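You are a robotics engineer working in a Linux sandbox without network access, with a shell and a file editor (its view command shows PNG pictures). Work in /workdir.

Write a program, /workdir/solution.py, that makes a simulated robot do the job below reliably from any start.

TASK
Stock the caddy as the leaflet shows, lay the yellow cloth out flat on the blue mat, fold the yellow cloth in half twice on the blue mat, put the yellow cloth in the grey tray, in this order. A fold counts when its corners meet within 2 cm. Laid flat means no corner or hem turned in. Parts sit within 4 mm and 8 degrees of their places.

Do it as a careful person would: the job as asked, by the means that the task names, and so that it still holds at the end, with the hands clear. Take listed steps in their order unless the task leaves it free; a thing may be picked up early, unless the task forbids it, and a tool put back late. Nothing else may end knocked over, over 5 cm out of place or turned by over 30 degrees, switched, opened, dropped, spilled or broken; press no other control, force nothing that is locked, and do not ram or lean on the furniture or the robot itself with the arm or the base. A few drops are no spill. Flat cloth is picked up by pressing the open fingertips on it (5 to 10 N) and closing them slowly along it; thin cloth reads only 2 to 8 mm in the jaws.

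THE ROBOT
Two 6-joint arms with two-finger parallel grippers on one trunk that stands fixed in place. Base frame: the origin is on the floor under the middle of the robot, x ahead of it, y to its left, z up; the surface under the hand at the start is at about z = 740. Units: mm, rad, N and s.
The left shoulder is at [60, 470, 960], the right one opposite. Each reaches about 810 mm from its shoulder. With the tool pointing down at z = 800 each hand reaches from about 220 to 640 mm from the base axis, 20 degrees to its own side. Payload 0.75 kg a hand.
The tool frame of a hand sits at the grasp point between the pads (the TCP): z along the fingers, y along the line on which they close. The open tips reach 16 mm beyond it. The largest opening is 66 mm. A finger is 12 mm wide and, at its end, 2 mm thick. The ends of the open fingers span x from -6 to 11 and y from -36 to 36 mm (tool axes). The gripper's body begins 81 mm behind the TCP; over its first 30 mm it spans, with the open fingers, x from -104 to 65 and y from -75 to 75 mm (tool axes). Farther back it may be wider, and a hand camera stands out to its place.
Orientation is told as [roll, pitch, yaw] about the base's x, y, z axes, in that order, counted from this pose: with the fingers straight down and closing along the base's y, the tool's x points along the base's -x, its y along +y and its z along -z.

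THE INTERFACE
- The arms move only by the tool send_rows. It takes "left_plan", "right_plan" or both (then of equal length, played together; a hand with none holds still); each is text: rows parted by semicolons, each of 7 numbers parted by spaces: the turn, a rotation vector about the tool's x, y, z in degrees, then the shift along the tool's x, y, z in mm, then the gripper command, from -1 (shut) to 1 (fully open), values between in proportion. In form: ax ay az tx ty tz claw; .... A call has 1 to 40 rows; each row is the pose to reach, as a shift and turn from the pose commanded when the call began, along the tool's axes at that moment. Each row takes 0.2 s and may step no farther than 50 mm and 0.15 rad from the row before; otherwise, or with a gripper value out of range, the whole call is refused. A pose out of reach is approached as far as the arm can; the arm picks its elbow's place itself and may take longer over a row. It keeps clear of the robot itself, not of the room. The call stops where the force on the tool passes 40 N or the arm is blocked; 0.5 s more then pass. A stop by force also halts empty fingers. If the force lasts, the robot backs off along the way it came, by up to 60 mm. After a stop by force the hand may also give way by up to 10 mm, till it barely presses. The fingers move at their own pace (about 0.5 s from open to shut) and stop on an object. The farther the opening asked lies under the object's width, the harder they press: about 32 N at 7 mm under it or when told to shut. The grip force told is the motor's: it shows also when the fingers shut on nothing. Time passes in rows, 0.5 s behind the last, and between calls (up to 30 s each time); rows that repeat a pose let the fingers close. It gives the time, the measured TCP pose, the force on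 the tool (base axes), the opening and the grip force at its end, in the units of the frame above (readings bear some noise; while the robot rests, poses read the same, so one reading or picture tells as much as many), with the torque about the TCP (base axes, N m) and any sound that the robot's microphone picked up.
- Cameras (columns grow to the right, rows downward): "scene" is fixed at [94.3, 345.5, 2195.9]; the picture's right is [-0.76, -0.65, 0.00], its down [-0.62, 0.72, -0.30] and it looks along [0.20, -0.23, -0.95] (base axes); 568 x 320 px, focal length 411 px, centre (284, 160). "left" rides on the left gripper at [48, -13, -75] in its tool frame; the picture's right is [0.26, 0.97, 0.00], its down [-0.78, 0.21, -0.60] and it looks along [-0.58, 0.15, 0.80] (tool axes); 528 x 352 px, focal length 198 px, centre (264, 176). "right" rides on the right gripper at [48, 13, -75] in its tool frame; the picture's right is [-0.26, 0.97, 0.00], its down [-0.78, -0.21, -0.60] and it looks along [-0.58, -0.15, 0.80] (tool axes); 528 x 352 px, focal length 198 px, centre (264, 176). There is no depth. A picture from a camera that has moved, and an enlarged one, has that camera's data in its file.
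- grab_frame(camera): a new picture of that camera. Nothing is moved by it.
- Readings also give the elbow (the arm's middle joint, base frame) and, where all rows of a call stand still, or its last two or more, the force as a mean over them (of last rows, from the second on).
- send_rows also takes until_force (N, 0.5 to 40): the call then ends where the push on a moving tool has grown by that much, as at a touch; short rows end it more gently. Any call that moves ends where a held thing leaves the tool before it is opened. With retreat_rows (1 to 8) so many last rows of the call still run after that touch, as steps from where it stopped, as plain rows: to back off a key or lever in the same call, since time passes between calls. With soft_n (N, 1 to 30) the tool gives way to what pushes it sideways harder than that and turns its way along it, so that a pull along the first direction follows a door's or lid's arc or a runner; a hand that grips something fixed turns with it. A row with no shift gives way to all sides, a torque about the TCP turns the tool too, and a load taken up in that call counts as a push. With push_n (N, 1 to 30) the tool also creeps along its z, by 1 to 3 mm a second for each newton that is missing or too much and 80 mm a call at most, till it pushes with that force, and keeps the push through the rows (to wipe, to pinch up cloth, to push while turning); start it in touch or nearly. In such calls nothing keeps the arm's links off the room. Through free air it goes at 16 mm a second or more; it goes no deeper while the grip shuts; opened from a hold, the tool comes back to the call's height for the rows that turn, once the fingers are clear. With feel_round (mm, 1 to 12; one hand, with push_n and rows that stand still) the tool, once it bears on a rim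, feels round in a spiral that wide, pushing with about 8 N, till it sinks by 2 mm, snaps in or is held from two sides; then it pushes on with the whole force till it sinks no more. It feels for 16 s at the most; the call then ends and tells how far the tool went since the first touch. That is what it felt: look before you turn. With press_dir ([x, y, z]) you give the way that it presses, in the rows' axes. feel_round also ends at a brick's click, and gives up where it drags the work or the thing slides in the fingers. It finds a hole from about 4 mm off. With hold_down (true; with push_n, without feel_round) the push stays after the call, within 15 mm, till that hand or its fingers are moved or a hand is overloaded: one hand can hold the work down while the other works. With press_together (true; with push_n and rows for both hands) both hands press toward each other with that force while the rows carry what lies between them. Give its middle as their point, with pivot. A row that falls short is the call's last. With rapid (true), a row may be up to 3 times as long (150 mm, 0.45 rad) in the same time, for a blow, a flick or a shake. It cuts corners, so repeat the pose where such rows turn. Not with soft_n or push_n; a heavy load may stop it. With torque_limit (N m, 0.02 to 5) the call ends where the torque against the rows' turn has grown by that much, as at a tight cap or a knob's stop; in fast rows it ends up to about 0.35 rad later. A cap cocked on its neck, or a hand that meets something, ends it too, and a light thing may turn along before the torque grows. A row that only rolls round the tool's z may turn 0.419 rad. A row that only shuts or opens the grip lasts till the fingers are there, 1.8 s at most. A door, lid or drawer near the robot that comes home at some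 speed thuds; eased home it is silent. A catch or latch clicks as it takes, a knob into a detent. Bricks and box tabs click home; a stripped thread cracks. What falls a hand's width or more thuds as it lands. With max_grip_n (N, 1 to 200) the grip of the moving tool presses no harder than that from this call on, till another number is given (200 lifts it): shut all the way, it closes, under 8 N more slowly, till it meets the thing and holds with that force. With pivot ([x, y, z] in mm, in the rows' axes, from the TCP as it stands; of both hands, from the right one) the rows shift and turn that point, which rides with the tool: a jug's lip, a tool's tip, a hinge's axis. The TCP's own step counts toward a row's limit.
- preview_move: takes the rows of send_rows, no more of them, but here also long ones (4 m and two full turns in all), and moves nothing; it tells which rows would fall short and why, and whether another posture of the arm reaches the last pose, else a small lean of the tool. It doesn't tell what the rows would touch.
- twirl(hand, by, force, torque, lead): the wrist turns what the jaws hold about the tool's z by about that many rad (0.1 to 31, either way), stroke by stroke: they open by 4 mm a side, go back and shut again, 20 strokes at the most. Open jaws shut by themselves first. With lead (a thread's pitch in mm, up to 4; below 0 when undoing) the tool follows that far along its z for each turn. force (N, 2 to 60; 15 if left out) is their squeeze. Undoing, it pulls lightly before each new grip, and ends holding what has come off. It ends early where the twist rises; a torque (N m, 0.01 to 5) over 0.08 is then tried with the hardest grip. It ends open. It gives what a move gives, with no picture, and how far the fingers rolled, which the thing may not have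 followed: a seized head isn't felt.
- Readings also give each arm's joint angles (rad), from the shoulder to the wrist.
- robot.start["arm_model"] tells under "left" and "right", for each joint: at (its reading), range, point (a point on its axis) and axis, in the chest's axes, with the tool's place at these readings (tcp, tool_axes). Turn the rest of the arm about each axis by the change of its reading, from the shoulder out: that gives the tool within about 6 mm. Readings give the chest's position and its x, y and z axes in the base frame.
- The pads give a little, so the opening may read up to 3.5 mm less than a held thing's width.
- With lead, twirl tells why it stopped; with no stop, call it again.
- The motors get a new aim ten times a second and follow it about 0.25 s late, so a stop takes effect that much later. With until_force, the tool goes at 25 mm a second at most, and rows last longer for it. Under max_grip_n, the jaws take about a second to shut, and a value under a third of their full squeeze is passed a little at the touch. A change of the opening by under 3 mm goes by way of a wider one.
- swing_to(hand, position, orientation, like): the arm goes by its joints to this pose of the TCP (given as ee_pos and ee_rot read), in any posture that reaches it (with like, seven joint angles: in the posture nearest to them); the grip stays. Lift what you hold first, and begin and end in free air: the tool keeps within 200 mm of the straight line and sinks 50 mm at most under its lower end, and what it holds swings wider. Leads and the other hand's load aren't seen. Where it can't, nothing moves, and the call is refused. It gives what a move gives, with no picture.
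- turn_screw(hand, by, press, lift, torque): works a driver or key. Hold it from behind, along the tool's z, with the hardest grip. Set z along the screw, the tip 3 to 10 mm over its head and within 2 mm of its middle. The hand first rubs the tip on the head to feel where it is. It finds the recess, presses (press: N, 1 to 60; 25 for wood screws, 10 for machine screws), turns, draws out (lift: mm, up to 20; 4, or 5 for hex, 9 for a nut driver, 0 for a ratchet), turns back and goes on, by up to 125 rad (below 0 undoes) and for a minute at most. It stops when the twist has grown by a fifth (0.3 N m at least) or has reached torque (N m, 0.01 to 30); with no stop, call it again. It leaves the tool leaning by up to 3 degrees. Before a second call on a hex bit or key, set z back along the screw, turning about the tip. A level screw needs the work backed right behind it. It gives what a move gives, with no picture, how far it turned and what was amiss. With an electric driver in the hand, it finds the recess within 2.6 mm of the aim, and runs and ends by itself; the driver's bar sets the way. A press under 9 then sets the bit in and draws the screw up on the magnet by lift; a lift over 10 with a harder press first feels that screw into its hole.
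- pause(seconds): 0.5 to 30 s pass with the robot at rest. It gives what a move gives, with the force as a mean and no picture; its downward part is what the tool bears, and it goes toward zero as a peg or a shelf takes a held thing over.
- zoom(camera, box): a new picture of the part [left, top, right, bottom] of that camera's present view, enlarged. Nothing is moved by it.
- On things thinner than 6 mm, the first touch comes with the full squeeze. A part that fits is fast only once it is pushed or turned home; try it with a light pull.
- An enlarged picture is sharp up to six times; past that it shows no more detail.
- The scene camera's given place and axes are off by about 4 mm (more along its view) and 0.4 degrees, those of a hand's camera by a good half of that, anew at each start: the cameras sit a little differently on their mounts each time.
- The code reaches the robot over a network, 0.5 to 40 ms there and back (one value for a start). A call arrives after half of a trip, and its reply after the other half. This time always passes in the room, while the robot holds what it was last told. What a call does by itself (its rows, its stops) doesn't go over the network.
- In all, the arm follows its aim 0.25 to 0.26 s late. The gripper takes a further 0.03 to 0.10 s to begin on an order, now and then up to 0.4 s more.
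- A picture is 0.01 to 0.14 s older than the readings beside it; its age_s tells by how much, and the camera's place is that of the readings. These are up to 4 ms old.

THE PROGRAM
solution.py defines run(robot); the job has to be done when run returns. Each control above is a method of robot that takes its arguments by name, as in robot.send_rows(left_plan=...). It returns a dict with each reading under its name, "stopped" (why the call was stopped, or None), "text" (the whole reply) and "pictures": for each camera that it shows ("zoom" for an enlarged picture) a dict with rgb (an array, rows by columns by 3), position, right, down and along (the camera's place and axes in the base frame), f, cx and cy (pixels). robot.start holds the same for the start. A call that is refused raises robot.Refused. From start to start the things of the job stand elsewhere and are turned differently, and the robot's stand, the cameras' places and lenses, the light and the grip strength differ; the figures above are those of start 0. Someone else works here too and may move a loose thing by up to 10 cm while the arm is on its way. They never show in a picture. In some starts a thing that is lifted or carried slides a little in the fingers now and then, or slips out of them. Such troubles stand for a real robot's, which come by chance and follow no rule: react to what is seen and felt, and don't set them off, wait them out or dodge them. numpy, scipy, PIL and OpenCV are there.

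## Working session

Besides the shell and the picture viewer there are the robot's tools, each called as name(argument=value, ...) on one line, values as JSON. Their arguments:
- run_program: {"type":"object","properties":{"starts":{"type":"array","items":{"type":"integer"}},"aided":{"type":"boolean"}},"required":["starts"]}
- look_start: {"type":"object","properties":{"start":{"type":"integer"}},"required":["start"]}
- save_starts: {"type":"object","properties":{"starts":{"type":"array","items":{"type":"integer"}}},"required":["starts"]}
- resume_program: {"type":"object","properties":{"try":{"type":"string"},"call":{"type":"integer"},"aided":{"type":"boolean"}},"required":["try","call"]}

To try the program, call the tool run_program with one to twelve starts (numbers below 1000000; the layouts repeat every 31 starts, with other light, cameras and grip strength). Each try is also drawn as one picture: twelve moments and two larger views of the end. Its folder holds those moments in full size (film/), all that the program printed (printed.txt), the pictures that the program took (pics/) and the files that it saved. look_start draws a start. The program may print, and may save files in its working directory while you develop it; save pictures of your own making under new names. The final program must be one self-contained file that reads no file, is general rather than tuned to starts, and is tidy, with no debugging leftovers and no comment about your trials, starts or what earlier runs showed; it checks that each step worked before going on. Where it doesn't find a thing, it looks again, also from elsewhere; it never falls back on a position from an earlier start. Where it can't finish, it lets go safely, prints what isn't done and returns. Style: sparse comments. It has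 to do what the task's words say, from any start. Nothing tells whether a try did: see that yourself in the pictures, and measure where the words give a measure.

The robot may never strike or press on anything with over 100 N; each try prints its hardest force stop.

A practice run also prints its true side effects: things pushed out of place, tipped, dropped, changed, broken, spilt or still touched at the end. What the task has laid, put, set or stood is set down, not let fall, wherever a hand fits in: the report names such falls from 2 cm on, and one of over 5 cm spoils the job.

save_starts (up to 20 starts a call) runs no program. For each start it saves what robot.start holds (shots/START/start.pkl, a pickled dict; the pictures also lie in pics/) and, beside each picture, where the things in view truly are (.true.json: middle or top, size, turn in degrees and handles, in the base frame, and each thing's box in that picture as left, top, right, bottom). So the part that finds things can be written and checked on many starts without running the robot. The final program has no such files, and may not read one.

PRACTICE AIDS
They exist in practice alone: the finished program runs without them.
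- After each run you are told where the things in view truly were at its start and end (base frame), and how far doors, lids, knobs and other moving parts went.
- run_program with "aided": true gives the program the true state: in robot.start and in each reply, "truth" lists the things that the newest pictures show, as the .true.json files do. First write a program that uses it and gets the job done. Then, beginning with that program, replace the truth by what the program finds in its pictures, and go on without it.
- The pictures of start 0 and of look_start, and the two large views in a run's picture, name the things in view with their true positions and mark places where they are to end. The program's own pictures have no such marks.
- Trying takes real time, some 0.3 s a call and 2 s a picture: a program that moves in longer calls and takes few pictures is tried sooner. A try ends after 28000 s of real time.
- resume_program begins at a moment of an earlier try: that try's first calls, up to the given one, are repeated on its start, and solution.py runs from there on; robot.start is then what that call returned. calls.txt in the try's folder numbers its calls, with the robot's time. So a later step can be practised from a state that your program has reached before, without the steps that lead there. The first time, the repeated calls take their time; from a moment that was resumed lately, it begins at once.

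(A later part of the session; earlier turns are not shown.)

```bash
cd /workdir && cat src/cloth.py
```

```text
# ---------------------------------------------------------------- the cloth

SIDE = 280.
PRESS = 10.
SLIGHT_TURNS = [(angle, 60 * abs(angle)) for angle in np.arange(-.3, .31, .1)]
DIAGONALS = np.array([[1., 1.], [-1., 1.], [-1., -1.], [1., -1.]])


def turned(points, angle):
    return np.asarray(points, float) @ rot(0, 0, angle)[:2, :2].T


def polygon(corners):
    return np.linspace(corners, np.roll(corners, 1, 0), 6, endpoint=False).reshape(-1, 2)


def plan_view(view, middle, half):
    """The bench points of a millimetre grid and their colour classes, 0 where they are hidden."""
    steps, world = np.arange(-half, half), view.world
    xy = np.stack(np.meshgrid(steps, steps), -1) + np.round(middle)
    classes = view.read(view.classes, view.project(np.dstack([xy, np.full(xy.shape[:2], MAT_TOP + 3)])))
    for thing in [world.caddy] + world.parts:
        shade = shadow(view.pose()[:3, 3], apply(thing.pose, thing.hull(3)))
        cv2.fillConvexPoly(classes, cv2.convexHull(np.int32(shade - xy[0, 0])), 0)
    return xy, classes


def shadow(eye, X):
    return eye[:2] + (X - eye)[:, :2] * (eye[2] - TABLE) / np.maximum(eye[2] - X[:, 2:], 5)


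class Shape:
    """The cloth's outline on the bench, anticlockwise, a point each millimetre."""

    def __init__(self, views, middle, half):
        classes = 0
        for view in views:
            xy, shown = plan_view(view, middle, half)
            classes = np.where(classes, classes, shown)
        self.rgb = views[0].read(views[0].rgb, views[0].project(np.dstack([xy, 0 * shown + MAT_TOP + 3])))  # DEV
        mask = np.uint8((classes == YELLOW) & (xy[..., 0] > PLINTH[0] - 40))
        mask = cv2.morphologyEx(mask, cv2.MORPH_CLOSE, np.ones((3, 3), np.uint8))
        contours = cv2.findContours(mask, cv2.RETR_EXTERNAL, cv2.CHAIN_APPROX_NONE)[0]
        contour = max(contours, key=cv2.contourArea, default=None)
        self.origin, self.area = xy[0, 0], 0 if contour is None else cv2.contourArea(contour)
        self.found = self.area > 5000
        if not self.found:
            return
        self.mask = cv2.fillPoly(0 * mask, [contour], 1)
        u, v = contour[::-1, 0].T
        unseen = cv2.dilate(np.pad(np.uint8(classes == 0)[1:-1, 1:-1], 1, constant_values=1), np.ones((7, 7), np.uint8))
        self.hidden = xy[v, u][unseen[v, u] > 0]
        points = np.mean([np.roll(np.c_[u, v], k, 0) for k in range(-2, 3)], 0) + self.origin
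        run = np.r_[0, np.cumsum(norm(np.diff(points, axis=0)))]
        self.points = np.array([np.interp(np.arange(run[-1]), run, c) for c in points.T]).T
        middle, _, angle = cv2.minAreaRect(np.float32(self.points))
        self.middle, self.angle = np.array(middle), wrap(np.radians(angle), np.pi / 2)
        self.ends = (self.points @ turned(DIAGONALS, self.angle).T).argmax(0)
        self.quad = self.points[self.ends]
        self.sides = norm(np.roll(self.quad, -1, 0) - self.quad)

    def point(self, i):
        return self.points[np.asarray(i) % len(self.points)]

    def covers(self, xy):
        u, v = np.moveaxis(np.clip(np.int32(xy - self.origin), 0, len(self.mask) - 1), -1, 0)
        return self.mask[v, u] > 0

    def inward(self, i):
        return perp(unit(self.point(i + 22) - self.point(i - 22)))

    def angles(self, span):
        """The inner angle at each point in degrees, between the points that far before and after it."""
        after, before = (np.roll(self.points, k, 0) - self.points for k in (-span, span))
        return np.degrees(heading(before.T) - heading(after.T)) % 360

    def vertices(self):
        angles = (self.angles(12) + self.angles(25)) / 2
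        least = np.min([np.roll(angles, k) for k in range(-15, 16)], 0)
        return np.flatnonzero((angles == least) & (angles < 145))

    def grip(self, i, extra=0.):
        angle, inward = self.angles(25)[i], self.inward(i)
        inset = np.interp(angle, [45, 80, 105, 130], [17, 10, 10, 15]) + extra
        opening = min(OPEN, np.interp(angle, [100, 130], [32, 56]) + 2 * extra)
        return Grip(self, self.point(i) + inset * inward, inward, opening)

    def is_flat(self):
        return (self.area > (.97 * SIDE) ** 2 and self.sides.min() > .94 * SIDE
                and self.angles(14)[self.ends].max() < 116)

    def hem_likeness(self, i, j):
        """How much the outline from i on to j looks like one whole hem between two corners."""
        chord = self.point(j) - self.point(i)
        between = self.point(np.arange(i, j if j > i else j + len(self.points))) - self.point(i)
        bulge = (between @ -perp(unit(chord))).max()
        short = SIDE - 8 - norm(chord)
        angles = self.angles(25)[[i, j]]
        corners = .3 + .7 * np.exp(-((angles - 90) / np.where(angles > 90, 22, 45)) ** 2)
        return np.exp(-(short / (45 if short > 0 else 18)) ** 2 - (bulge / 30) ** 2) * corners.prod()


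class Grip:
    """Where and how wide the fingertips take the cloth; they close across `inward`."""

    def __init__(self, shape, xy, inward, opening):
        self.shape, self.xy, self.inward, self.opening = shape, xy, inward, opening


class Handler(Worker):
    """Pinches, carries and lays cloth."""

    def __init__(self, body, world):
        super().__init__(body, world)
        self.arms = [body.left, body.right]

    def travel_both(self, poses, **options):
        for arm in poses:
            arm.trim *= .5
        ways = {arm: self.way_to(arm, T) for arm, T in poses.items()}
        return self.body.follow(ways, **{'speed': 230., **options})

    def out_of_sight(self, arm, area):
        """A pose in which the arm hides little of these bench points from the scene camera."""
        eye = np.array(self.body.robot.start['pictures']['scene']['position'])

        def cost(T):
            hidden = cKDTree(shadow(eye, np.vstack(arm.shape(T, OPEN)))).query(area)[0] < 45
            return hidden.sum() + norm(T[:3, 3] - arm.goal[:3, 3]) / 200

        places = [arm.shoulder[:2] + distance * toward(np.sign(arm.shoulder[1]) * turn)
                  for turn in np.arange(0, 1.3, .3) for distance in (270, 400, 520)]
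        return min((arm.pointing(at(xy, HIGH - 40)) for xy in places if -760 < xy[1] < 850), key=cost)

    def see(self, middle=None, half=290):
        """The cloth's shape, from the scene camera and, where that does not show it, from the hands."""
        world, middle = self.world, self.world.mat.xy if middle is None else middle
        area = middle + np.mgrid[-1:1:11j, -1:1:11j].reshape(2, -1).T * (half - 90)
        self.travel_both({arm: self.out_of_sight(arm, area) for arm in self.arms})
        for wider in (0, 110, 330):
            views = [world.zoom('scene', at(middle, TABLE) + ring(12) * (half + wider))]
            shape = Shape(views, middle, half + wider)
            if shape.found and norm(shape.points - middle).max() < half + wider - 6:
                break
        for arm in self.arms[::-1]:
            if not shape.found or len(shape.hidden) > 3:
                out = (shape.hidden.mean(0) if shape.found else middle) - arm.shoulder[:2]
                p = at(arm.shoulder[:2] + unit(out) * np.clip(norm(out) - 20, 260, 490), HIGH + 20)
                back = arm.goal
                self.travel(arm, arm.pointing(p, lean=-.2), opening=OPEN)
                views.append(world.look(arm.side))
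                shape = Shape(views, middle, half + wider)
                self.travel(arm, back)
        show(self, shape)  # DEV
        if not shape.found:
            raise Failed('the yellow cloth was not found')
        return shape

    @staticmethod
    def apart(poses, gap):
        a, b = (np.vstack(arm.shape(T, gap, 1)) for arm, T in poses.items())
        return cKDTree(a).query(b, distance_upper_bound=60)[0].min()

    def touching(self, xy, yaw, lean):
        return drawn_back(leaning(at(xy, self.world.ground(xy) + 6 * abs(np.sin(lean))), yaw, lean), TIP)

    def pinch_options(self, arm, grip):
        """Poses with both fingertips on the bench that close across the grip, cheapest first."""
        options, bearing = [], arm.bearing(grip.xy)
        for side, off, lean in itertools.product((0, np.pi), np.arange(-1.2, 1.21, .15), np.arange(-.8, .81, .1)):
            spin = wrap(heading(grip.inward) + side + off - bearing)
            T = self.touching(grip.xy, bearing + spin, lean)
            if abs(spin) < 2.3 and arm.reaches(T) and arm.joints(T)[4] > .4 and self.room(arm, T, grip.opening) > 5:
                options.append((T, 4 * abs(off) + 14 * off ** 2 + abs(spin) + 3 * abs(lean) + 10 * lean ** 2))
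        return sorted(options, key=lambda o: o[1])

    def plan_pinch(self, grips):
        """The cheapest way to take the grips, as {arm: (grip, pose)}, with the hands clear of each other."""
        if len(grips) == 1:
            choices = [(cost, {arm: (grips[0], T)}) for arm in self.arms for T, cost in self.pinch_options(arm, grips[0])[:1]]
            return min(choices, key=lambda c: c[0], default=(0, None))[1]
        best, plan = np.inf, None
        for pair in (grips, grips[::-1]):
            chord = unit(pair[0].xy - pair[1].xy)
            options = [self.pinch_options(arm, grip) for arm, grip in zip(self.arms, pair)] if chord[1] > -.3 else [[]]
            if not all(options):
                continue
            left, right = ([cKDTree(np.vstack(arm.shape(T, grip.opening, 1))) for T, _ in own]
                           for arm, grip, own in zip(self.arms, pair, options))
            costs = np.add.outer(*([cost for _, cost in own] for own in options))
            for i, j in zip(*np.unravel_index(costs.argsort(None)[:6000], costs.shape)):
                if costs[i, j] < best and not left[i].count_neighbors(right[j], 26):
                    best, plan = costs[i, j], {arm: (grip, own[k][0]) for arm, grip, own, k in zip(self.arms, pair, options, (i, j))}
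        if plan: note('plan', best, [(a.side, g.xy.round().tolist(), int(np.degrees(wrap(heading(T[:, 1]) - heading(perp(g.inward)), np.pi))), int(np.degrees(np.arccos(-T[2, 2] * .99999))), int(g.opening)) for a, (g, T) in plan.items()])  # DEV
        return plan

    def unmoved(self, arm, grip):
        """Whether the hand's camera shows the cloth where the scene camera did."""
        xy, classes = plan_view(self.world.look(arm.side), grip.xy, 70)
        wrong = np.uint8(np.where(grip.shape.covers(xy), classes & GROUND > 0, classes == YELLOW))
        note('unmoved', cv2.distanceTransform(wrong, cv2.DIST_L2, 3).max())
        return cv2.distanceTransform(np.pad(wrong, 1), cv2.DIST_L2, 3).max() < 8

    def pinch(self, plan, checked=True):
        """Press the open fingertips on the cloth and close them slowly. True if every hand caught it."""
        body, opening = self.body, max(grip.opening for grip, _ in plan.values())

        def above(height):
            return {arm: [drawn_back(T, height)] for arm, (_, T) in plan.items()}

        self.travel_both({arm: way[0] for arm, way in above(55).items()}, opening=OPEN)
        if checked and not all(self.unmoved(arm, grip) for arm, (grip, _) in plan.items()):
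            return False
        body.follow(above(28), speed=80, opening=opening)
        body.correct(*plan)
        body.follow(above(2), speed=60)
        body.press(plan, np.linspace((PRESS / 3, opening), (PRESS - 1, opening), 3))
        for arm in plan: note('press', arm.side, tips(arm.tool) - tips(plan[arm][1]), arm.force, arm.tool[2, 3] - arm.goal[2, 3])  # DEV
        for arm in plan:
            arm.goal = shifted(arm.goal, (arm.tool[2, 3] - arm.goal[2, 3]) * UP)
        if not body.press(plan, [*np.linspace((PRESS - 1, opening), (PRESS, 0), 9), (PRESS, 0)]):
            note('STOPPED', body.reply['stopped'])
            body.jaws(plan, 0, 3, sink=.5)
        note('shut', [(tips(arm.tool) - tips(plan[arm][1])).round(1).tolist() + [float(arm.force[2])] for arm in plan])
        body.follow(above(22), speed=80)
        note('pinched', [arm.gap for arm in plan])
        if not self.holding(plan):
            body.follow(above(6), speed=80)
            self.release(plan)
            return False
        return True

    @staticmethod
    def holding(arms):
        return all(arm.grips for arm in arms)

    def release(self, arms):
        self.body.jaws(arms, 40, 3, sink=-1.)
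        self.body.follow({arm: [drawn_back(arm.goal, 50)] for arm in arms}, speed=110)

    def steer(self, paths, turn, upright):
        """Poses along the fingertips' paths that turn by `turn` in all and lean as reach and room need."""
        def posed(p, attitude):
            R = rot(0, 0, turned_by) @ rot(*attitude[1:], 0) @ rot(0, 0, attitude[0]) @ DOWN
            return drawn_back(pose(p, R), TIP)

        def strain(arm, attitude):
            T = posed(paths[arm][k], attitude)
            q, others = arm.joints(T), {**poses, arm: T}
            excess = [(norm(drawn_back(T, WRIST)[:3, 3] - arm.shoulder) - REACH + 8) / 2, 20 * (.5 - q[4]),
                      20 * (q[4] - 1.9), 20 * (abs(q[3]) - 1.3), 20 * (abs(q[5]) - 2.6), (22 - self.room(arm, T, 20)) / 3,
                      (30 - self.apart(others, 20)) / 4 if len(paths) > 1 else 0]
            return (np.square(np.maximum(excess, 0)).sum() + 4 * norm(attitude - wanted[arm]) ** 2
                    + 8 * norm(attitude - before[arm]) ** 2)

        attitudes, ways = {}, {arm: [] for arm in paths}
        for arm in paths:
            lean = unit(np.cross(-UP, arm.goal[:3, 2])) * np.arccos(np.clip(-arm.goal[2, 2], -1, 1))
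            attitudes[arm] = np.array([heading(rot(-lean) @ arm.goal[:3, 1]) - np.pi / 2, *lean[:2]])
        wanted = {arm: attitude * [1, not upright, not upright] for arm, attitude in attitudes.items()}
        count = len(next(iter(paths.values())))
        for k in range(count):
            turned_by, before = turn * (k + 1) / count, dict(attitudes)
            poses = {arm: posed(paths[arm][k], attitudes[arm]) for arm in paths}
            for step, arm in itertools.product((.24, .16, .1, .06, .03), paths):
                attitudes[arm] = min(attitudes[arm] + step * np.r_[np.zeros((1, 3)), np.eye(3), -np.eye(3)],
                                     key=lambda attitude: strain(arm, attitude))
                poses[arm] = posed(paths[arm][k], attitudes[arm])
            for arm in paths:
                ways[arm].append(arm.within_reach(poses[arm]))
        note('steer room', [int(min(self.room(a, T, 20) for T in w)) for a, w in ways.items()], 'apart', min(self.apart(dict(zip(ways, Ts)), 20) for Ts in zip(*ways.values())) if len(ways) > 1 else '', 'short', [int(max(norm(tips(T) - p) for T, p in zip(w, paths[a]))) for a, w in ways.items()], 'end', [np.degrees(a - wanted[arm]).astype(int).tolist() for arm, a in attitudes.items()])
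        return ways

    def lead(self, paths, turn=0., upright=True, **options):
        """Lead the fingertips through these points. False if the cloth got away."""
        done = self.body.follow(self.steer(paths, turn, upright), **options)
        if not done: note('STOPPED', self.body.reply['stopped'], self.body.reply['text'][:150])  # DEV
        return done and self.holding(paths)

    def hoist(self, goals, turn, upright=True):
        """Raise the cloth, and turn it as it goes, till the fingertips are at their goals."""
        now = {arm: tips(arm.goal) for arm in goals}
        begin, end = np.mean(list(now.values()), 0), np.mean(list(goals.values()), 0)
        shares = np.arange(1, 8) / 7
        return self.lead({arm: [begin + (end - begin) * [t ** 2, t ** 2, min(1, 1.25 * t)]
                                + rot(0, 0, turn * t ** 1.5) @ (p - begin) for t in shares]
                          for arm, p in now.items()}, turn, upright, speed=200, rest=1)

    def stretch(self, most):
        """Part the hands until the cloth between them is taut; how far apart they then are."""
        left, right = (tips(arm.goal) for arm in self.arms)
        middle, along, span, lags = (left + right) / 2, unit(left - right), norm(left - right), []
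        while span < most and self.holding(self.arms):
            span = min(span + 14, most)
            self.lead({arm: [middle + s * along * span / 2] for arm, s in zip(self.arms, (1, -1))}, speed=60)
            lags.append(span - norm(np.subtract(*(tips(arm.tool) for arm in self.arms))))
            if lags[-1] > min(*lags, 2) + 9:
                break
        note('stretch', span, np.array(lags))
        return norm(np.subtract(*(tips(arm.tool) for arm in self.arms))) - 5

    def lay(self, ends, way, length, drag, floor=MAT_TOP):
        """Trail the hanging cloth along `way`, sinking till the fingertips lie at their ends."""
        track = [(-length - drag, length + 12), (-length + 25, length - 35), (-.6 * length, .63 * length),
                 (-.45 * length, .46 * length), (-.3 * length, .3 * length), (-.12 * length, .1 * length), (0, 8)]
        return self.lead({arm: [at(end + s * way, floor + z) for s, z in track] for arm, end in ends.items()}, speed=140)

    def put_down(self, arms):
        """Bring whatever the hands still hold down to the mat, and let go."""
        high = [arm for arm in arms if tips(arm.goal)[2] > MAT_TOP + 30]
        holders = [arm for arm in high if arm.grips]
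        if high: note('PUT DOWN', [(a.side, a.gap) for a in high])  # DEV
        for arm in high:
            if not arm.grips:
                self.release([arm])
                self.travel(arm, arm.pointing(at(arm.shoulder[:2] + [300, 0], HIGH)))
        if holders:
            middle = np.mean([tips(arm.goal) for arm in holders], 0)
            track = [at(self.world.mat.xy + [-60, -30], middle[2]), at(self.world.mat.xy + [70, -50], MAT_TOP + 25)]
            self.lead({arm: [p + tips(arm.goal) - middle for p in np.linspace(*track, 4)] for arm in holders})
        shut = [arm for arm in arms if arm.opening == 0]
        if shut:
            self.release(shut)


class Spreader(Handler):
    def __init__(self, body, world):
        super().__init__(body, world)
        self.centre, self.angle = self.site(polygon(DIAGONALS * SIDE / 2), SLIGHT_TURNS,
                                            lambda _: [[(130, 130 * s), (-130, 130 * s)] for s in (1, -1)])
        self.held, self.misses = [], 0

    def site(self, rim, angles, wrists, strict=1.):
        """The middle and turn for cloth with this rim: on the mat, clear of caddy and tray, these wrists in reach."""
        world, steps, choices = self.world, np.arange(-150, 151, 6), []
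        middles = np.stack(np.meshgrid(steps, steps), -1).reshape(-1, 1, 2) + world.mat.xy
        for angle, cost in angles:
            xy = middles + turned(rim, angle)
            cost = (cost + 3 * strict * np.maximum(world.mat.beyond(xy).max(1) + 18, 0)
                    + np.maximum(90 - world.caddy.beyond(xy).min(1), 0) ** 2 / 60
                    + np.maximum(35 - world.tray.beyond(xy).min(1), 0) ** 2 / 20 + norm(middles[:, 0] - [400, -30]) / 30)
            for arm, places in zip(self.arms, wrists(angle)):
                xy = middles + turned(places, angle)
                cost += (np.maximum(norm(xy - arm.shoulder[:2]) - 550, 0) ** 2 / 400
                         + np.maximum(PLINTH[0] + 70 - xy[..., 0], 0) ** 2 / 60
                         + np.maximum(70 - world.caddy.beyond(xy), 0) ** 2 / 100).sum(1)
            choices.append((cost.min(), middles[cost.argmin(), 0], angle))
        note('site', *min(choices, key=lambda c: c[0]))
        return min(choices, key=lambda c: c[0])[1:]

    def trail(self, plan):
        """Lift the cloth by one point and lay it out on the mat behind that point."""
        (arm,), length = plan, 1.33 * SIDE
        way = unit([.45, -1]) if arm is self.body.right else unit([1, .25])
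        end = self.centre + way * (length - 135 if arm is self.body.right else 185)
        turn = np.clip(wrap(heading(-way) - heading(plan[arm][0].inward)), -1.5, 1.5)
        if self.hoist({arm: at(end - way * (length + 30), MAT_TOP + length + 30)}, turn):
            self.lay({arm: end}, way, length, 30)
        self.held = [end]

    def spread(self, plan, most, inward=None):
        """Lift the cloth by two points, draw it taut and lay it on the mat.

        Held by a hem, it must trail on its inward side, or that hem ends turned in."""
        chord = np.subtract(*(grip.xy for grip, _ in plan.values()))
        if inward is None:
            end, angle = self.site(polygon([(0, 200), (-200, 0), (0, -200)]), SLIGHT_TURNS,
                                   lambda _: [[(0, 185)], [(0, -185)]], .1)
            way = toward(angle)
        else:
            angle = self.angle
            way = toward(angle) * np.sign(perp(chord) @ inward)
            end = self.centre + way * (SIDE / 2 - 14)
        along, longest = perp(toward(angle)), abs(end[0] - (PLINTH[0] + 15 if way[0] > 0 else self.world.mat.xy[0] + 200))
        if self.hoist(dict.fromkeys(plan, at(end - way * 220, MAT_TOP + SIDE + 60)), wrap(heading(along) - heading(chord))):
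            span = self.stretch(most)
            length = np.interp(span, [150, 250, 370], [SIDE + 25, SIDE - 8, .75 * SIDE])
            ends = {arm: end + s * along * span / 2 for arm, s in zip(self.arms, (1, -1))}
            self.held = list(ends.values())
            if self.holding(plan):
                self.lay(ends, way, length, np.clip(longest - length, 0, 70))

    def pairs(self, shape, doubt):
        """Pairs of outline points worth lifting, the most promising first, and whether they look like a hem."""
        rated = []
        for i, j in itertools.permutations(shape.vertices(), 2):
            fresh = np.prod([.7 if any(norm(shape.point(k) - p) < 60 for p in self.held) else 1 for k in (i, j)])
            hem, span = shape.hem_likeness(i, j), norm(shape.point(i) - shape.point(j))
            if shape.area > .38 * SIDE ** 2 and not doubt:
                rated.append((hem * fresh, i, j, True))
            if i < j and span > 150 and (doubt or shape.area < .72 * SIDE ** 2):
                rated.append((.12 * span / 400 * (fresh if len(self.held) > 1 else 1) ** .3, i, j, False))
        note('pairs', [(round(float(r[0]), 2), int(norm(shape.point(r[1]) - shape.point(r[2]))), r[3]) for r in sorted(rated, reverse=True)[:3]])
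        return [r[1:] for r in sorted(rated, reverse=True)[:5]]

    def lies_well(self, shape):
        over = self.world.mat.beyond(shape.quad).max()
        note('lies', over, np.degrees(shape.angle - self.angle), shape.sides, shape.angles(14)[shape.ends], shape.middle - self.centre)
        return over < 8 and abs(shape.angle) < .4

    def flatten(self):
        best, stuck = 0, 0
        for _ in range(12):
            shape = self.see() if self.held else self.see(self.world.mat.xy + [100, -200], 380)
            if self.lies_well(shape) and shape.is_flat():
                return shape
            stuck = 0 if shape.area > 1.08 * best or shape.area > .75 * SIDE ** 2 else stuck + (not self.misses)
            best = max(best, shape.area) if stuck < 3 else 0
            extra, plan = min(5 * self.misses, 12), None
            for i, j, hem in self.pairs(shape, stuck == 2)[self.misses // 2:] if stuck < 3 else []:
                plan = self.plan_pinch([shape.grip(i, extra), shape.grip(j, extra)])
                if plan:
                    break
            else:
                merit = norm(shape.points - shape.middle) - shape.angles(25)
                for i in np.roll(sorted(shape.vertices(), key=lambda k: -merit[k]), -(self.misses // 2)):
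                    plan = plan or self.plan_pinch([shape.grip(i, extra + 3)])
            if not plan:
                raise Failed('the hands cannot get at the cloth')
            if not self.pinch(plan, checked=not self.misses):
                self.misses += 1
                continue
            self.misses = 0
            if len(plan) == 1:
                self.trail(plan)
            else:
                self.spread(plan, SIDE - 10 if hem and shape.area > .7 * SIDE ** 2 else 1.35 * SIDE,
                            perp(shape.point(j) - shape.point(i)) if hem else None)
            self.put_down(plan)
        raise Failed('the cloth could not be laid flat')
```

```bash
cd /workdir && cat src/fold.py src/job.py src/logger.py src/exp10.py src/exp11.py
```

```text
# ---------------------------------------------------------------- folding

HALF = 141.


class Folder(Spreader):

    def lying_corner(self, arm, guess, outward):
        """Where the hand's camera shows a corner of the cloth on the mat; None if it shows none."""
        xy, classes = plan_view(self.world.look(arm.side), guess, 65)
        cloth = cv2.morphologyEx(np.uint8(classes == YELLOW), cv2.MORPH_OPEN, np.ones((3, 3), np.uint8))
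        edge = xy[cloth * cv2.dilate(np.uint8(classes & GROUND > 0), np.ones((7, 7), np.uint8)) > 0]
        if len(edge) < 100:
            return None
        corner = edge[(edge @ outward).argmax()]
        around = classes[abs(norm(xy - corner) - 10) < 2]
        return corner if (around & GROUND > 0).mean() > .52 and norm(corner - guess) < 55 else None

    def double(self, plan, middle, angle, length, flap, wings):
        """Let the cloth hang, trail its lower half away from the robot and lay the held half back on it.

        The held corners lie `flap` before the fingertips and `wings` beside them."""
        body, away, left = self.body, toward(angle), perp(toward(angle))
        chord = np.subtract(*(grip.xy for grip, _ in plan.values()))
        span, crease = norm(chord) - PAR.get('ease', 8), middle + HALF / 2 * away
        height, sides = length / 2 + PAR.get('slack', 14), dict(zip(plan, (left, -left)))

        def through(*track, **options):
            return self.lead({arm: [at(crease + side * span / 2 - back * away, MAT_TOP + z) for back, z in track]
                              for arm, side in sides.items()}, upright=False, **options)

        lying = length - height
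        if not (self.hoist(dict.fromkeys(plan, at(crease - (lying + 40) * away, MAT_TOP + length + 30)),
                           wrap(heading(left) - heading(chord)), False)
                and not state(self.world, plan, 'hang')  # DEV
                and through((lying + 40, length + 12), (lying - 15, length - 25), (lying - 79, length - 80),
                            (0, height), speed=120)):
            return False
        state(self.world, plan, 'apex')  # DEV
        body.correct(*plan, share=.6)
        if not through((.25 * height, .8 * height), (.45 * height, .6 * height), speed=100):
            return False
        state(self.world, plan, 'mid')  # DEV
        guesses = {arm: crease - HALF * away + side * (span / 2 + wings[arm]) for arm, side in sides.items()}
        for short, z in ((22, 38), (0, 8)):
            seen = {arm: self.lying_corner(arm, guesses[arm], side - away) for arm, side in sides.items()}
            note('seen', list(seen.values()), 'guess', np.array(list(guesses.values())).round())
            misses = [seen[arm] - guesses[arm] for arm in plan if seen[arm] is not None] or [0]
            guesses = {arm: guesses[arm] + misses[0] if seen[arm] is None else seen[arm] for arm in plan}
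            a, b = (guesses[arm] + (flap + short) * away - wings[arm] * side for arm, side in sides.items())
            spare = unit(a - b) * (norm(a - b) - np.clip(norm(a - b), span - 6, span + 4)) / 2
            if not self.lead({arm: [at(p, MAT_TOP + z)] for arm, p in zip(plan, (a - spare, b + spare))},
                             upright=False, speed=70, rest=1):
                return False
            state(self.world, plan, 'z%d' % z); note('aim', a - spare, b + spare)  # DEV
            body.correct(*plan, share=.6 * (z > 20))
        body.jaws(plan, PAR.get('open', 16), 3, sink=-1.)
        state(self.world, plan, 'open')  # DEV
        body.follow({arm: [drawn_back(arm.goal, 50)] for arm in plan}, speed=90)
        return True

    def first_fold(self, shape):
        def wrists(angle):
            end = np.sign(angle + .01)
            return [[(70, 130 * s), (-60, 130 * s), (152 * s * end, 111 * end)] for s in (1, -1)]

        grips = []
        for k in (1, 2):
            inward = unit(unit(shape.quad[k - 1] - shape.quad[k]) + unit(shape.quad[k + 1] - shape.quad[k]))
            grips.append(Grip(shape, shape.quad[k] + 9 * inward, inward, 28))
        plan = self.plan_pinch(grips)
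        if not plan or not self.pinch(plan):
            return False
        state(self.world, plan, 'up')  # DEV
        middle, angle = self.site(SIDE, wrists, lambda a: 15 * abs(a))
        return self.double(plan, middle, angle, 266, 10, dict.fromkeys(plan, 10))

    def second_fold(self, shape):
        k = min(range(4), key=lambda k: (shape.quad[k] + shape.quad[k - 1])[0] + 9 * shape.sides[k - 1])
        ends = shape.quad[k - 1], shape.quad[k]
        left, inward = unit(ends[0] - ends[1]), unit(shape.middle - np.mean(ends, 0))
        plan, deep, wing, opening = {}, PAR.get('deep', 28), PAR.get('wing', 18), PAR.get('opening', 40)
        for arm, end, side in zip(self.arms, ends, (left, -left)):
            grip = Grip(shape, end + deep * inward - wing * side, -side, opening)
            plan[arm] = grip, self.touching(grip.xy, heading(-side), PAR.get('lean', .5))
        note('plan2', [(a.reaches(T), int(self.room(a, T, opening)), g.xy.round().tolist()) for a, (g, T) in plan.items()], self.apart({a: T for a, (g, T) in plan.items()}, opening))
        if not self.pinch(plan):
            return False
        state(self.world, plan, 'up'); [self.world.look(a.side) for a in plan]  # DEV
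        middle, angle = self.site(HALF, lambda a: [[(70, 152 * s), (-60, 152 * s)] for s in (1, -1)],
                                  lambda a: 15 * abs(a - heading(inward)))
        return self.double(plan, middle, angle, 270 - deep, deep - 8, dict.fromkeys(plan, wing + 2))

    def into_tray(self, shape, corner):
        arm, body, tray = self.body.right, self.body, self.world.tray
        inward, deep = unit(shape.middle - shape.quad[corner]), PAR.get('tdeep', 44)
        grip = Grip(shape, shape.quad[corner] + deep * inward, perp(inward) if PAR.get('along', 1) else inward, PAR.get('topen', 50))
        options = self.pinch_options(arm, grip)
        if not options or not self.pinch({arm: (grip, options[0][0])}):
            return False
        state(self.world, [arm], 'up'); self.world.look(arm.side)  # DEV
        way = unit(max(turned(DIAGONALS, tray.yaw), key=lambda d: -d @ inward))
        length = 195 - deep
        end = tray.xy + way * (100 - deep)
        self.lead({arm: [at(grip.xy + .45 * length * inward, MAT_TOP + length + 45)]}, speed=100)
        state(self.world, [arm], 'hang'); self.world.look(arm.side)  # DEV
        if self.hoist({arm: at(end - way * (length + 20), TABLE + length + 50)}, wrap(heading(-way) - heading(inward))):
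            self.lay({arm: end}, way, length, 20, TABLE + 6)
        state(self.world, [arm], 'laid'); self.world.look(arm.side)  # DEV
        self.release([arm])
        return True


# ---------------------------------------------------------------- looking round

HIGH = TABLE + 290


class Worker:
    def __init__(self, body, world):
        self.body, self.world = body, world

    def room(self, arm, T, gap, ignore=()):
        """The least distance of hand, forearm and load, at this pose, from the other things."""
        X = arm.shape(T, gap, 1)
        X += [apply(T @ p.local(), p.hull()) for p in self.world.parts if p.holder is arm and p not in ignore]
        return self.world.clearance(np.vstack(X), ignore)

    def way_to(self, arm, T):
        """Up, across above whatever stands between, and down to T."""
        A = arm.goal
        for z in np.arange(max(min(A[2, 3], T[2, 3]), TABLE + 50), HIGH + 200, 25):
            up, over = (arm.within_reach(shifted(P, max(0, z - P[2, 3]) * UP)) for P in (A, T))
            way = [up] + arm.route(up, over)
            if z > HIGH or all(self.room(arm, P, OPEN) > 16 for P in way[1:-1]):
                return way + [T]
        return arm.route(A, T)

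    def travel(self, arm, T, **options):
        arm.trim *= .5
        return self.body.move(arm, *self.way_to(arm, T), **{'speed': 230., 'rest': 1, **options})

    def park(self, arm):
        self.travel(arm, arm.pointing(at(arm.shoulder[:2] * [1, 1.35] + [270, 0], HIGH)))

    def find_mat(self):
        world = self.world
        for arm in (None, self.body.left):
            if arm:
                self.park(arm)
            view = world.look('scene')
            if world.search(world.mat, [view]) and world.fit(view, world.mat):
                return view
        raise Failed('the blue mat was not found')

    def calibrate(self, arm):
        """Look at the mat in several postures to learn how arm and camera truly stand."""
        world, views, fitted = self.world, [], 0
        out = toward(arm.bearing(world.mat.xy))
        distance = norm(world.mat.xy - arm.shoulder[:2])
        for back, aside, z, spin, lean in ((90, 110, 300, -1.3, -.1), (170, 0, 400, 0, -.2),
                                           (90, -110, 300, 1.3, -.1), (260, 0, 220, 0, .25)):
            p = at(arm.shoulder[:2] + out * min(distance - back, 500) + perp(out) * aside, TABLE + z)
            self.travel(arm, arm.pointing(p, arm.bearing(p) + spin, lean), opening=OPEN)
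            views.append(world.look(arm.side))
            fitted += bool(world.fit(views[-1], world.mat))
        if fitted < 2:
            raise Failed('the %s hand camera does not find the mat' % arm.side)
        return views

    def sweep(self, arm, stations):
        views = []
        for bearing, distance, spin in stations:
            bearing, spin = np.sign(arm.shoulder[1]) * np.array([bearing, spin])
            p = at(arm.shoulder[:2] + toward(bearing) * distance, HIGH + 20)
            self.travel(arm, arm.pointing(p, bearing + spin))
            views += [self.world.look(arm.side)]
        return views + [self.overview()]

    def overview(self):
        return self.world.zoom('scene', block((TABLE, 230, 800, -120, 640), (TABLE + 120, 230, 800, -120, 640), (2, 2, 2)))

    def locate(self, thing, views, near=None):
        world = self.world
        before = thing.base, world.x.copy(), world.P.copy()
        if world.search(thing, views, near):
            if isinstance(thing, Leaflet) or any([world.fit(view, thing, .45) for view in views]):
                return True
        thing.base, world.x[:], world.P = before
        return False

    def seek(self, thing):
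        """Look for a thing from more and more places."""
        views = []
        for stations in ([(-.9, 470, 0), (-.1, 400, 0)], [(-.5, 560, .9), (-1.1, 300, -.6), (.2, 500, -1)]):
            views += self.sweep(self.body.right if thing is self.world.tray else self.body.left, stations)
            if self.locate(thing, views):
                return views
        raise Failed('the %s was not found' % thing.name)

    def refresh(self, views, *others):
        """Follow whatever has been moved since it was last seen."""
        world = self.world
        for thing in world.things[3:]:
            if thing.base is not None and not (thing.holder or thing.stocked or thing in others) \
                    and world.gone(thing, views):
                note('GONE', thing.name)
                self.locate(thing, views, thing.xy)
        for part in world.parts:
            if part.stocked:
                world.put(part, pose(world.caddy.seat(part)))

    def survey(self):
        body, world = self.body, self.world
        for arm in body.arms.values():
            body.swing(arm, arm.tool)
        self.park(body.right)
        scene = self.find_mat()
        views = self.calibrate(body.left)
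        views = self.sweep(body.left, [(-.5, 520, .3), (0, 480, -.4), (0, 250, -.3)]) + views + [scene]
        for thing in world.things[1:]:
            if not self.locate(thing, views) and thing is not world.tray:
                self.seek(thing)
        return views  # DEV
import pickle as _pk, time as _tm, traceback as _tb
LOG = []
NOTES = []
def note(*a):
    NOTES.append('[%d] ' % len(LOG) + ' '.join(np.array2string(x, precision=2, suppress_small=True, max_line_width=200).replace('\n', '') if isinstance(x, np.ndarray) else '%.2f' % x if isinstance(x, float) else str(x) for x in a))
def keep(**k):
    LOG[-1].setdefault('extra', {}).update(k)
class Logged:
    def __init__(s, r):
        s._r = r; s.start = r.start; s.Refused = r.Refused
    def __getattr__(s, n):
        def f(**k):
            t = _tm.time()
            try:
                a = getattr(s._r, n)(**k)
            except s.Refused as e:
                LOG.append(dict(call=n, args=k, reply={'refused': str(e)}, real=0)); raise
            LOG.append(dict(call=n, args=k, reply={x: y for x, y in a.items() if x != 'pictures'}, real=_tm.time() - t))
            return a
        return f
def logged(main):
    def run(robot):
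        t = _tm.time()
        _pk.dump({k: v for k, v in robot.start.items() if k != 'pictures'}, open('start.pkl', 'wb'))
        try:
            main(Logged(robot))
        except Exception:
            note(_tb.format_exc()); print(_tb.format_exc().split('\n')[-2])
        note('real', _tm.time() - t, 'cpu', _tm.process_time())
        _pk.dump(LOG, open('log.pkl', 'wb')); open('notes.txt', 'w').write('\n'.join(NOTES) + '\n')
    return run
def snap(view, world, tag):
    im = np.clip(view.rgb, 0, 255).astype(np.uint8)
    im[view.classes == 0] = im[view.classes == 0] // 2 + np.uint8([70, 0, 70])
    for (x, y), g in zip(*world.debug): cv2.circle(im, (int(x * 16), int(y * 16)), 20, (0, 255, 0) if g else (255, 0, 0), -1, cv2.LINE_AA, 4)
    SNAPS.append((len(LOG), tag, im))
    if len(SNAPS) > 300: SNAPS.pop(0)
SNAPS = []
SHOWN = []
def show(k, s):
    im = np.clip(s.rgb, 0, 255).astype(np.uint8).copy()
    c = [t for t in LOG[-1]['reply'].get('truth', []) if t['name'] == 'yellow cloth']
    if c:
        C = np.array(c[0]['own_corners']); m = [t for t in k.body.robot.start['truth'] if t['name'] == 'blue mat'] or [t for t in LOG[-1]['reply']['truth'] if t['name'] == 'blue mat']
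        C[:, :2] += k.world.mat.xy - m[0]['top'][:2]; s.true = C
        note('cloth', C.astype(int), c[0]['lies_open'], c[0]['top_z'], 'area', s.area ** .5, norm(C - np.roll(C, 1, 0)).astype(int))
        for j, p in enumerate(C): cv2.circle(im, tuple(int(v) for v in p[:2] - s.origin), 5, [(255, 0, 0), (0, 255, 0), (255, 0, 255), (0, 255, 255)][j], 1)
    im = np.ascontiguousarray(im.transpose(1, 0, 2)[::-1, ::-1, ::-1])
    cv2.putText(im, str(len(LOG)), (40, 60), 0, .7, (255, 255, 255), 2)
    cv2.imwrite('top_%03d.png' % len(LOG), im)
def dump(w, name='world.pkl'):
    _pk.dump((w.x, w.P, [(t.base, t.stocked) for t in w.things], w.gains), open(name, 'wb'))
def resumed(robot, run):
    import json
    d = '/workdir/runs/' + run; now = robot.start
    robot.start = _pk.load(open(d + '/start.pkl', 'rb'))
    robot.start['pictures'] = {c: dict(json.load(open(f'{d}/pics/000_{c}.json')), rgb=cv2.imread(f'{d}/pics/000_{c}.png')) for c in ('scene', 'left', 'right')}
    b = Body(robot); w = World(b)
    w.x[:], w.P, B, w.gains = _pk.load(open(d + '/world.pkl', 'rb'))
    for t, x in zip(w.things, B): t.base, t.stocked = x if isinstance(x, tuple) else (x, False)
    b.take(robot.pause(seconds=.5))
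    for a in b.arms.values(): b.swing(a, a.tool)
    return b, w, 'left_ee_pos' in now
def closeup(w, a, r=55):
    w.zoom(a.side, tips(a.tool) + ring(8) * r)
    c = [t for t in LOG[-1]['reply'].get('truth', []) if t['name'] == 'yellow cloth']
    if c:
        m = [t for t in w.body.robot.start['truth'] if t['name'] == 'blue mat']
        C = np.array(c[0]['own_corners']) + at(w.mat.xy - m[0]['top'][:2], 0) - tips(a.tool)
        note('corner-tip', a.side, C[norm(C).argmin()].round())
def variant(first):
    import glob, os
    return sum(int(os.path.basename(d)[:3]) >= first for d in glob.glob('/workdir/runs/*') if os.path.exists(d + '/notes.txt'))
def corners(w):
    c = [t for t in LOG[-1]['reply'].get('truth', []) if t['name'] == 'yellow cloth']
    m = [t for t in w.body.robot.start['truth'] if t['name'] == 'blue mat']
    return np.array(c[0]['own_corners']) + at(w.mat.xy - m[0]['top'][:2], 0) if c else np.zeros((4, 3))
def state(w,arms,tag): note(tag,'tips',[tips(a.tool).round().astype(int).tolist() for a in arms],'C',corners(w).round().astype(int).tolist())
PAR = {}
def rep(w,tag):
    C=corners(w);D=norm(C[:,None]-C)[np.triu_indices(4,1)];note('=====',tag,np.sort(D).round())
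@logged
def run(robot):
    b,w,alt=resumed(robot,'013_start19');f=Folder(b,w)
    s=f.see();f.first_fold(s);s=f.see();rep(w,'fold1')
    f.second_fold(s);s=f.see();rep(w,'fold2')
    f.into_tray(s,norm(s.quad-corners(w)[:,:2].mean(0)).argmin());s=f.see(w.tray.xy,200);rep(w,'tray')
@logged
def run(robot):
    b=Body(robot);w=World(b);k=Stocker(b,w)
    k.survey()
    for p in w.parts:
        note('=====',p.name,b.reply['time_s']);k.stock(p)
    k.park(b.left);k.calibrate(b.right);k.seek(w.tray);dump(w)
    note('===== flatten',b.reply['time_s'])
    f=Folder(b,w);f.flatten();note('===== flat',b.reply['time_s'])
```

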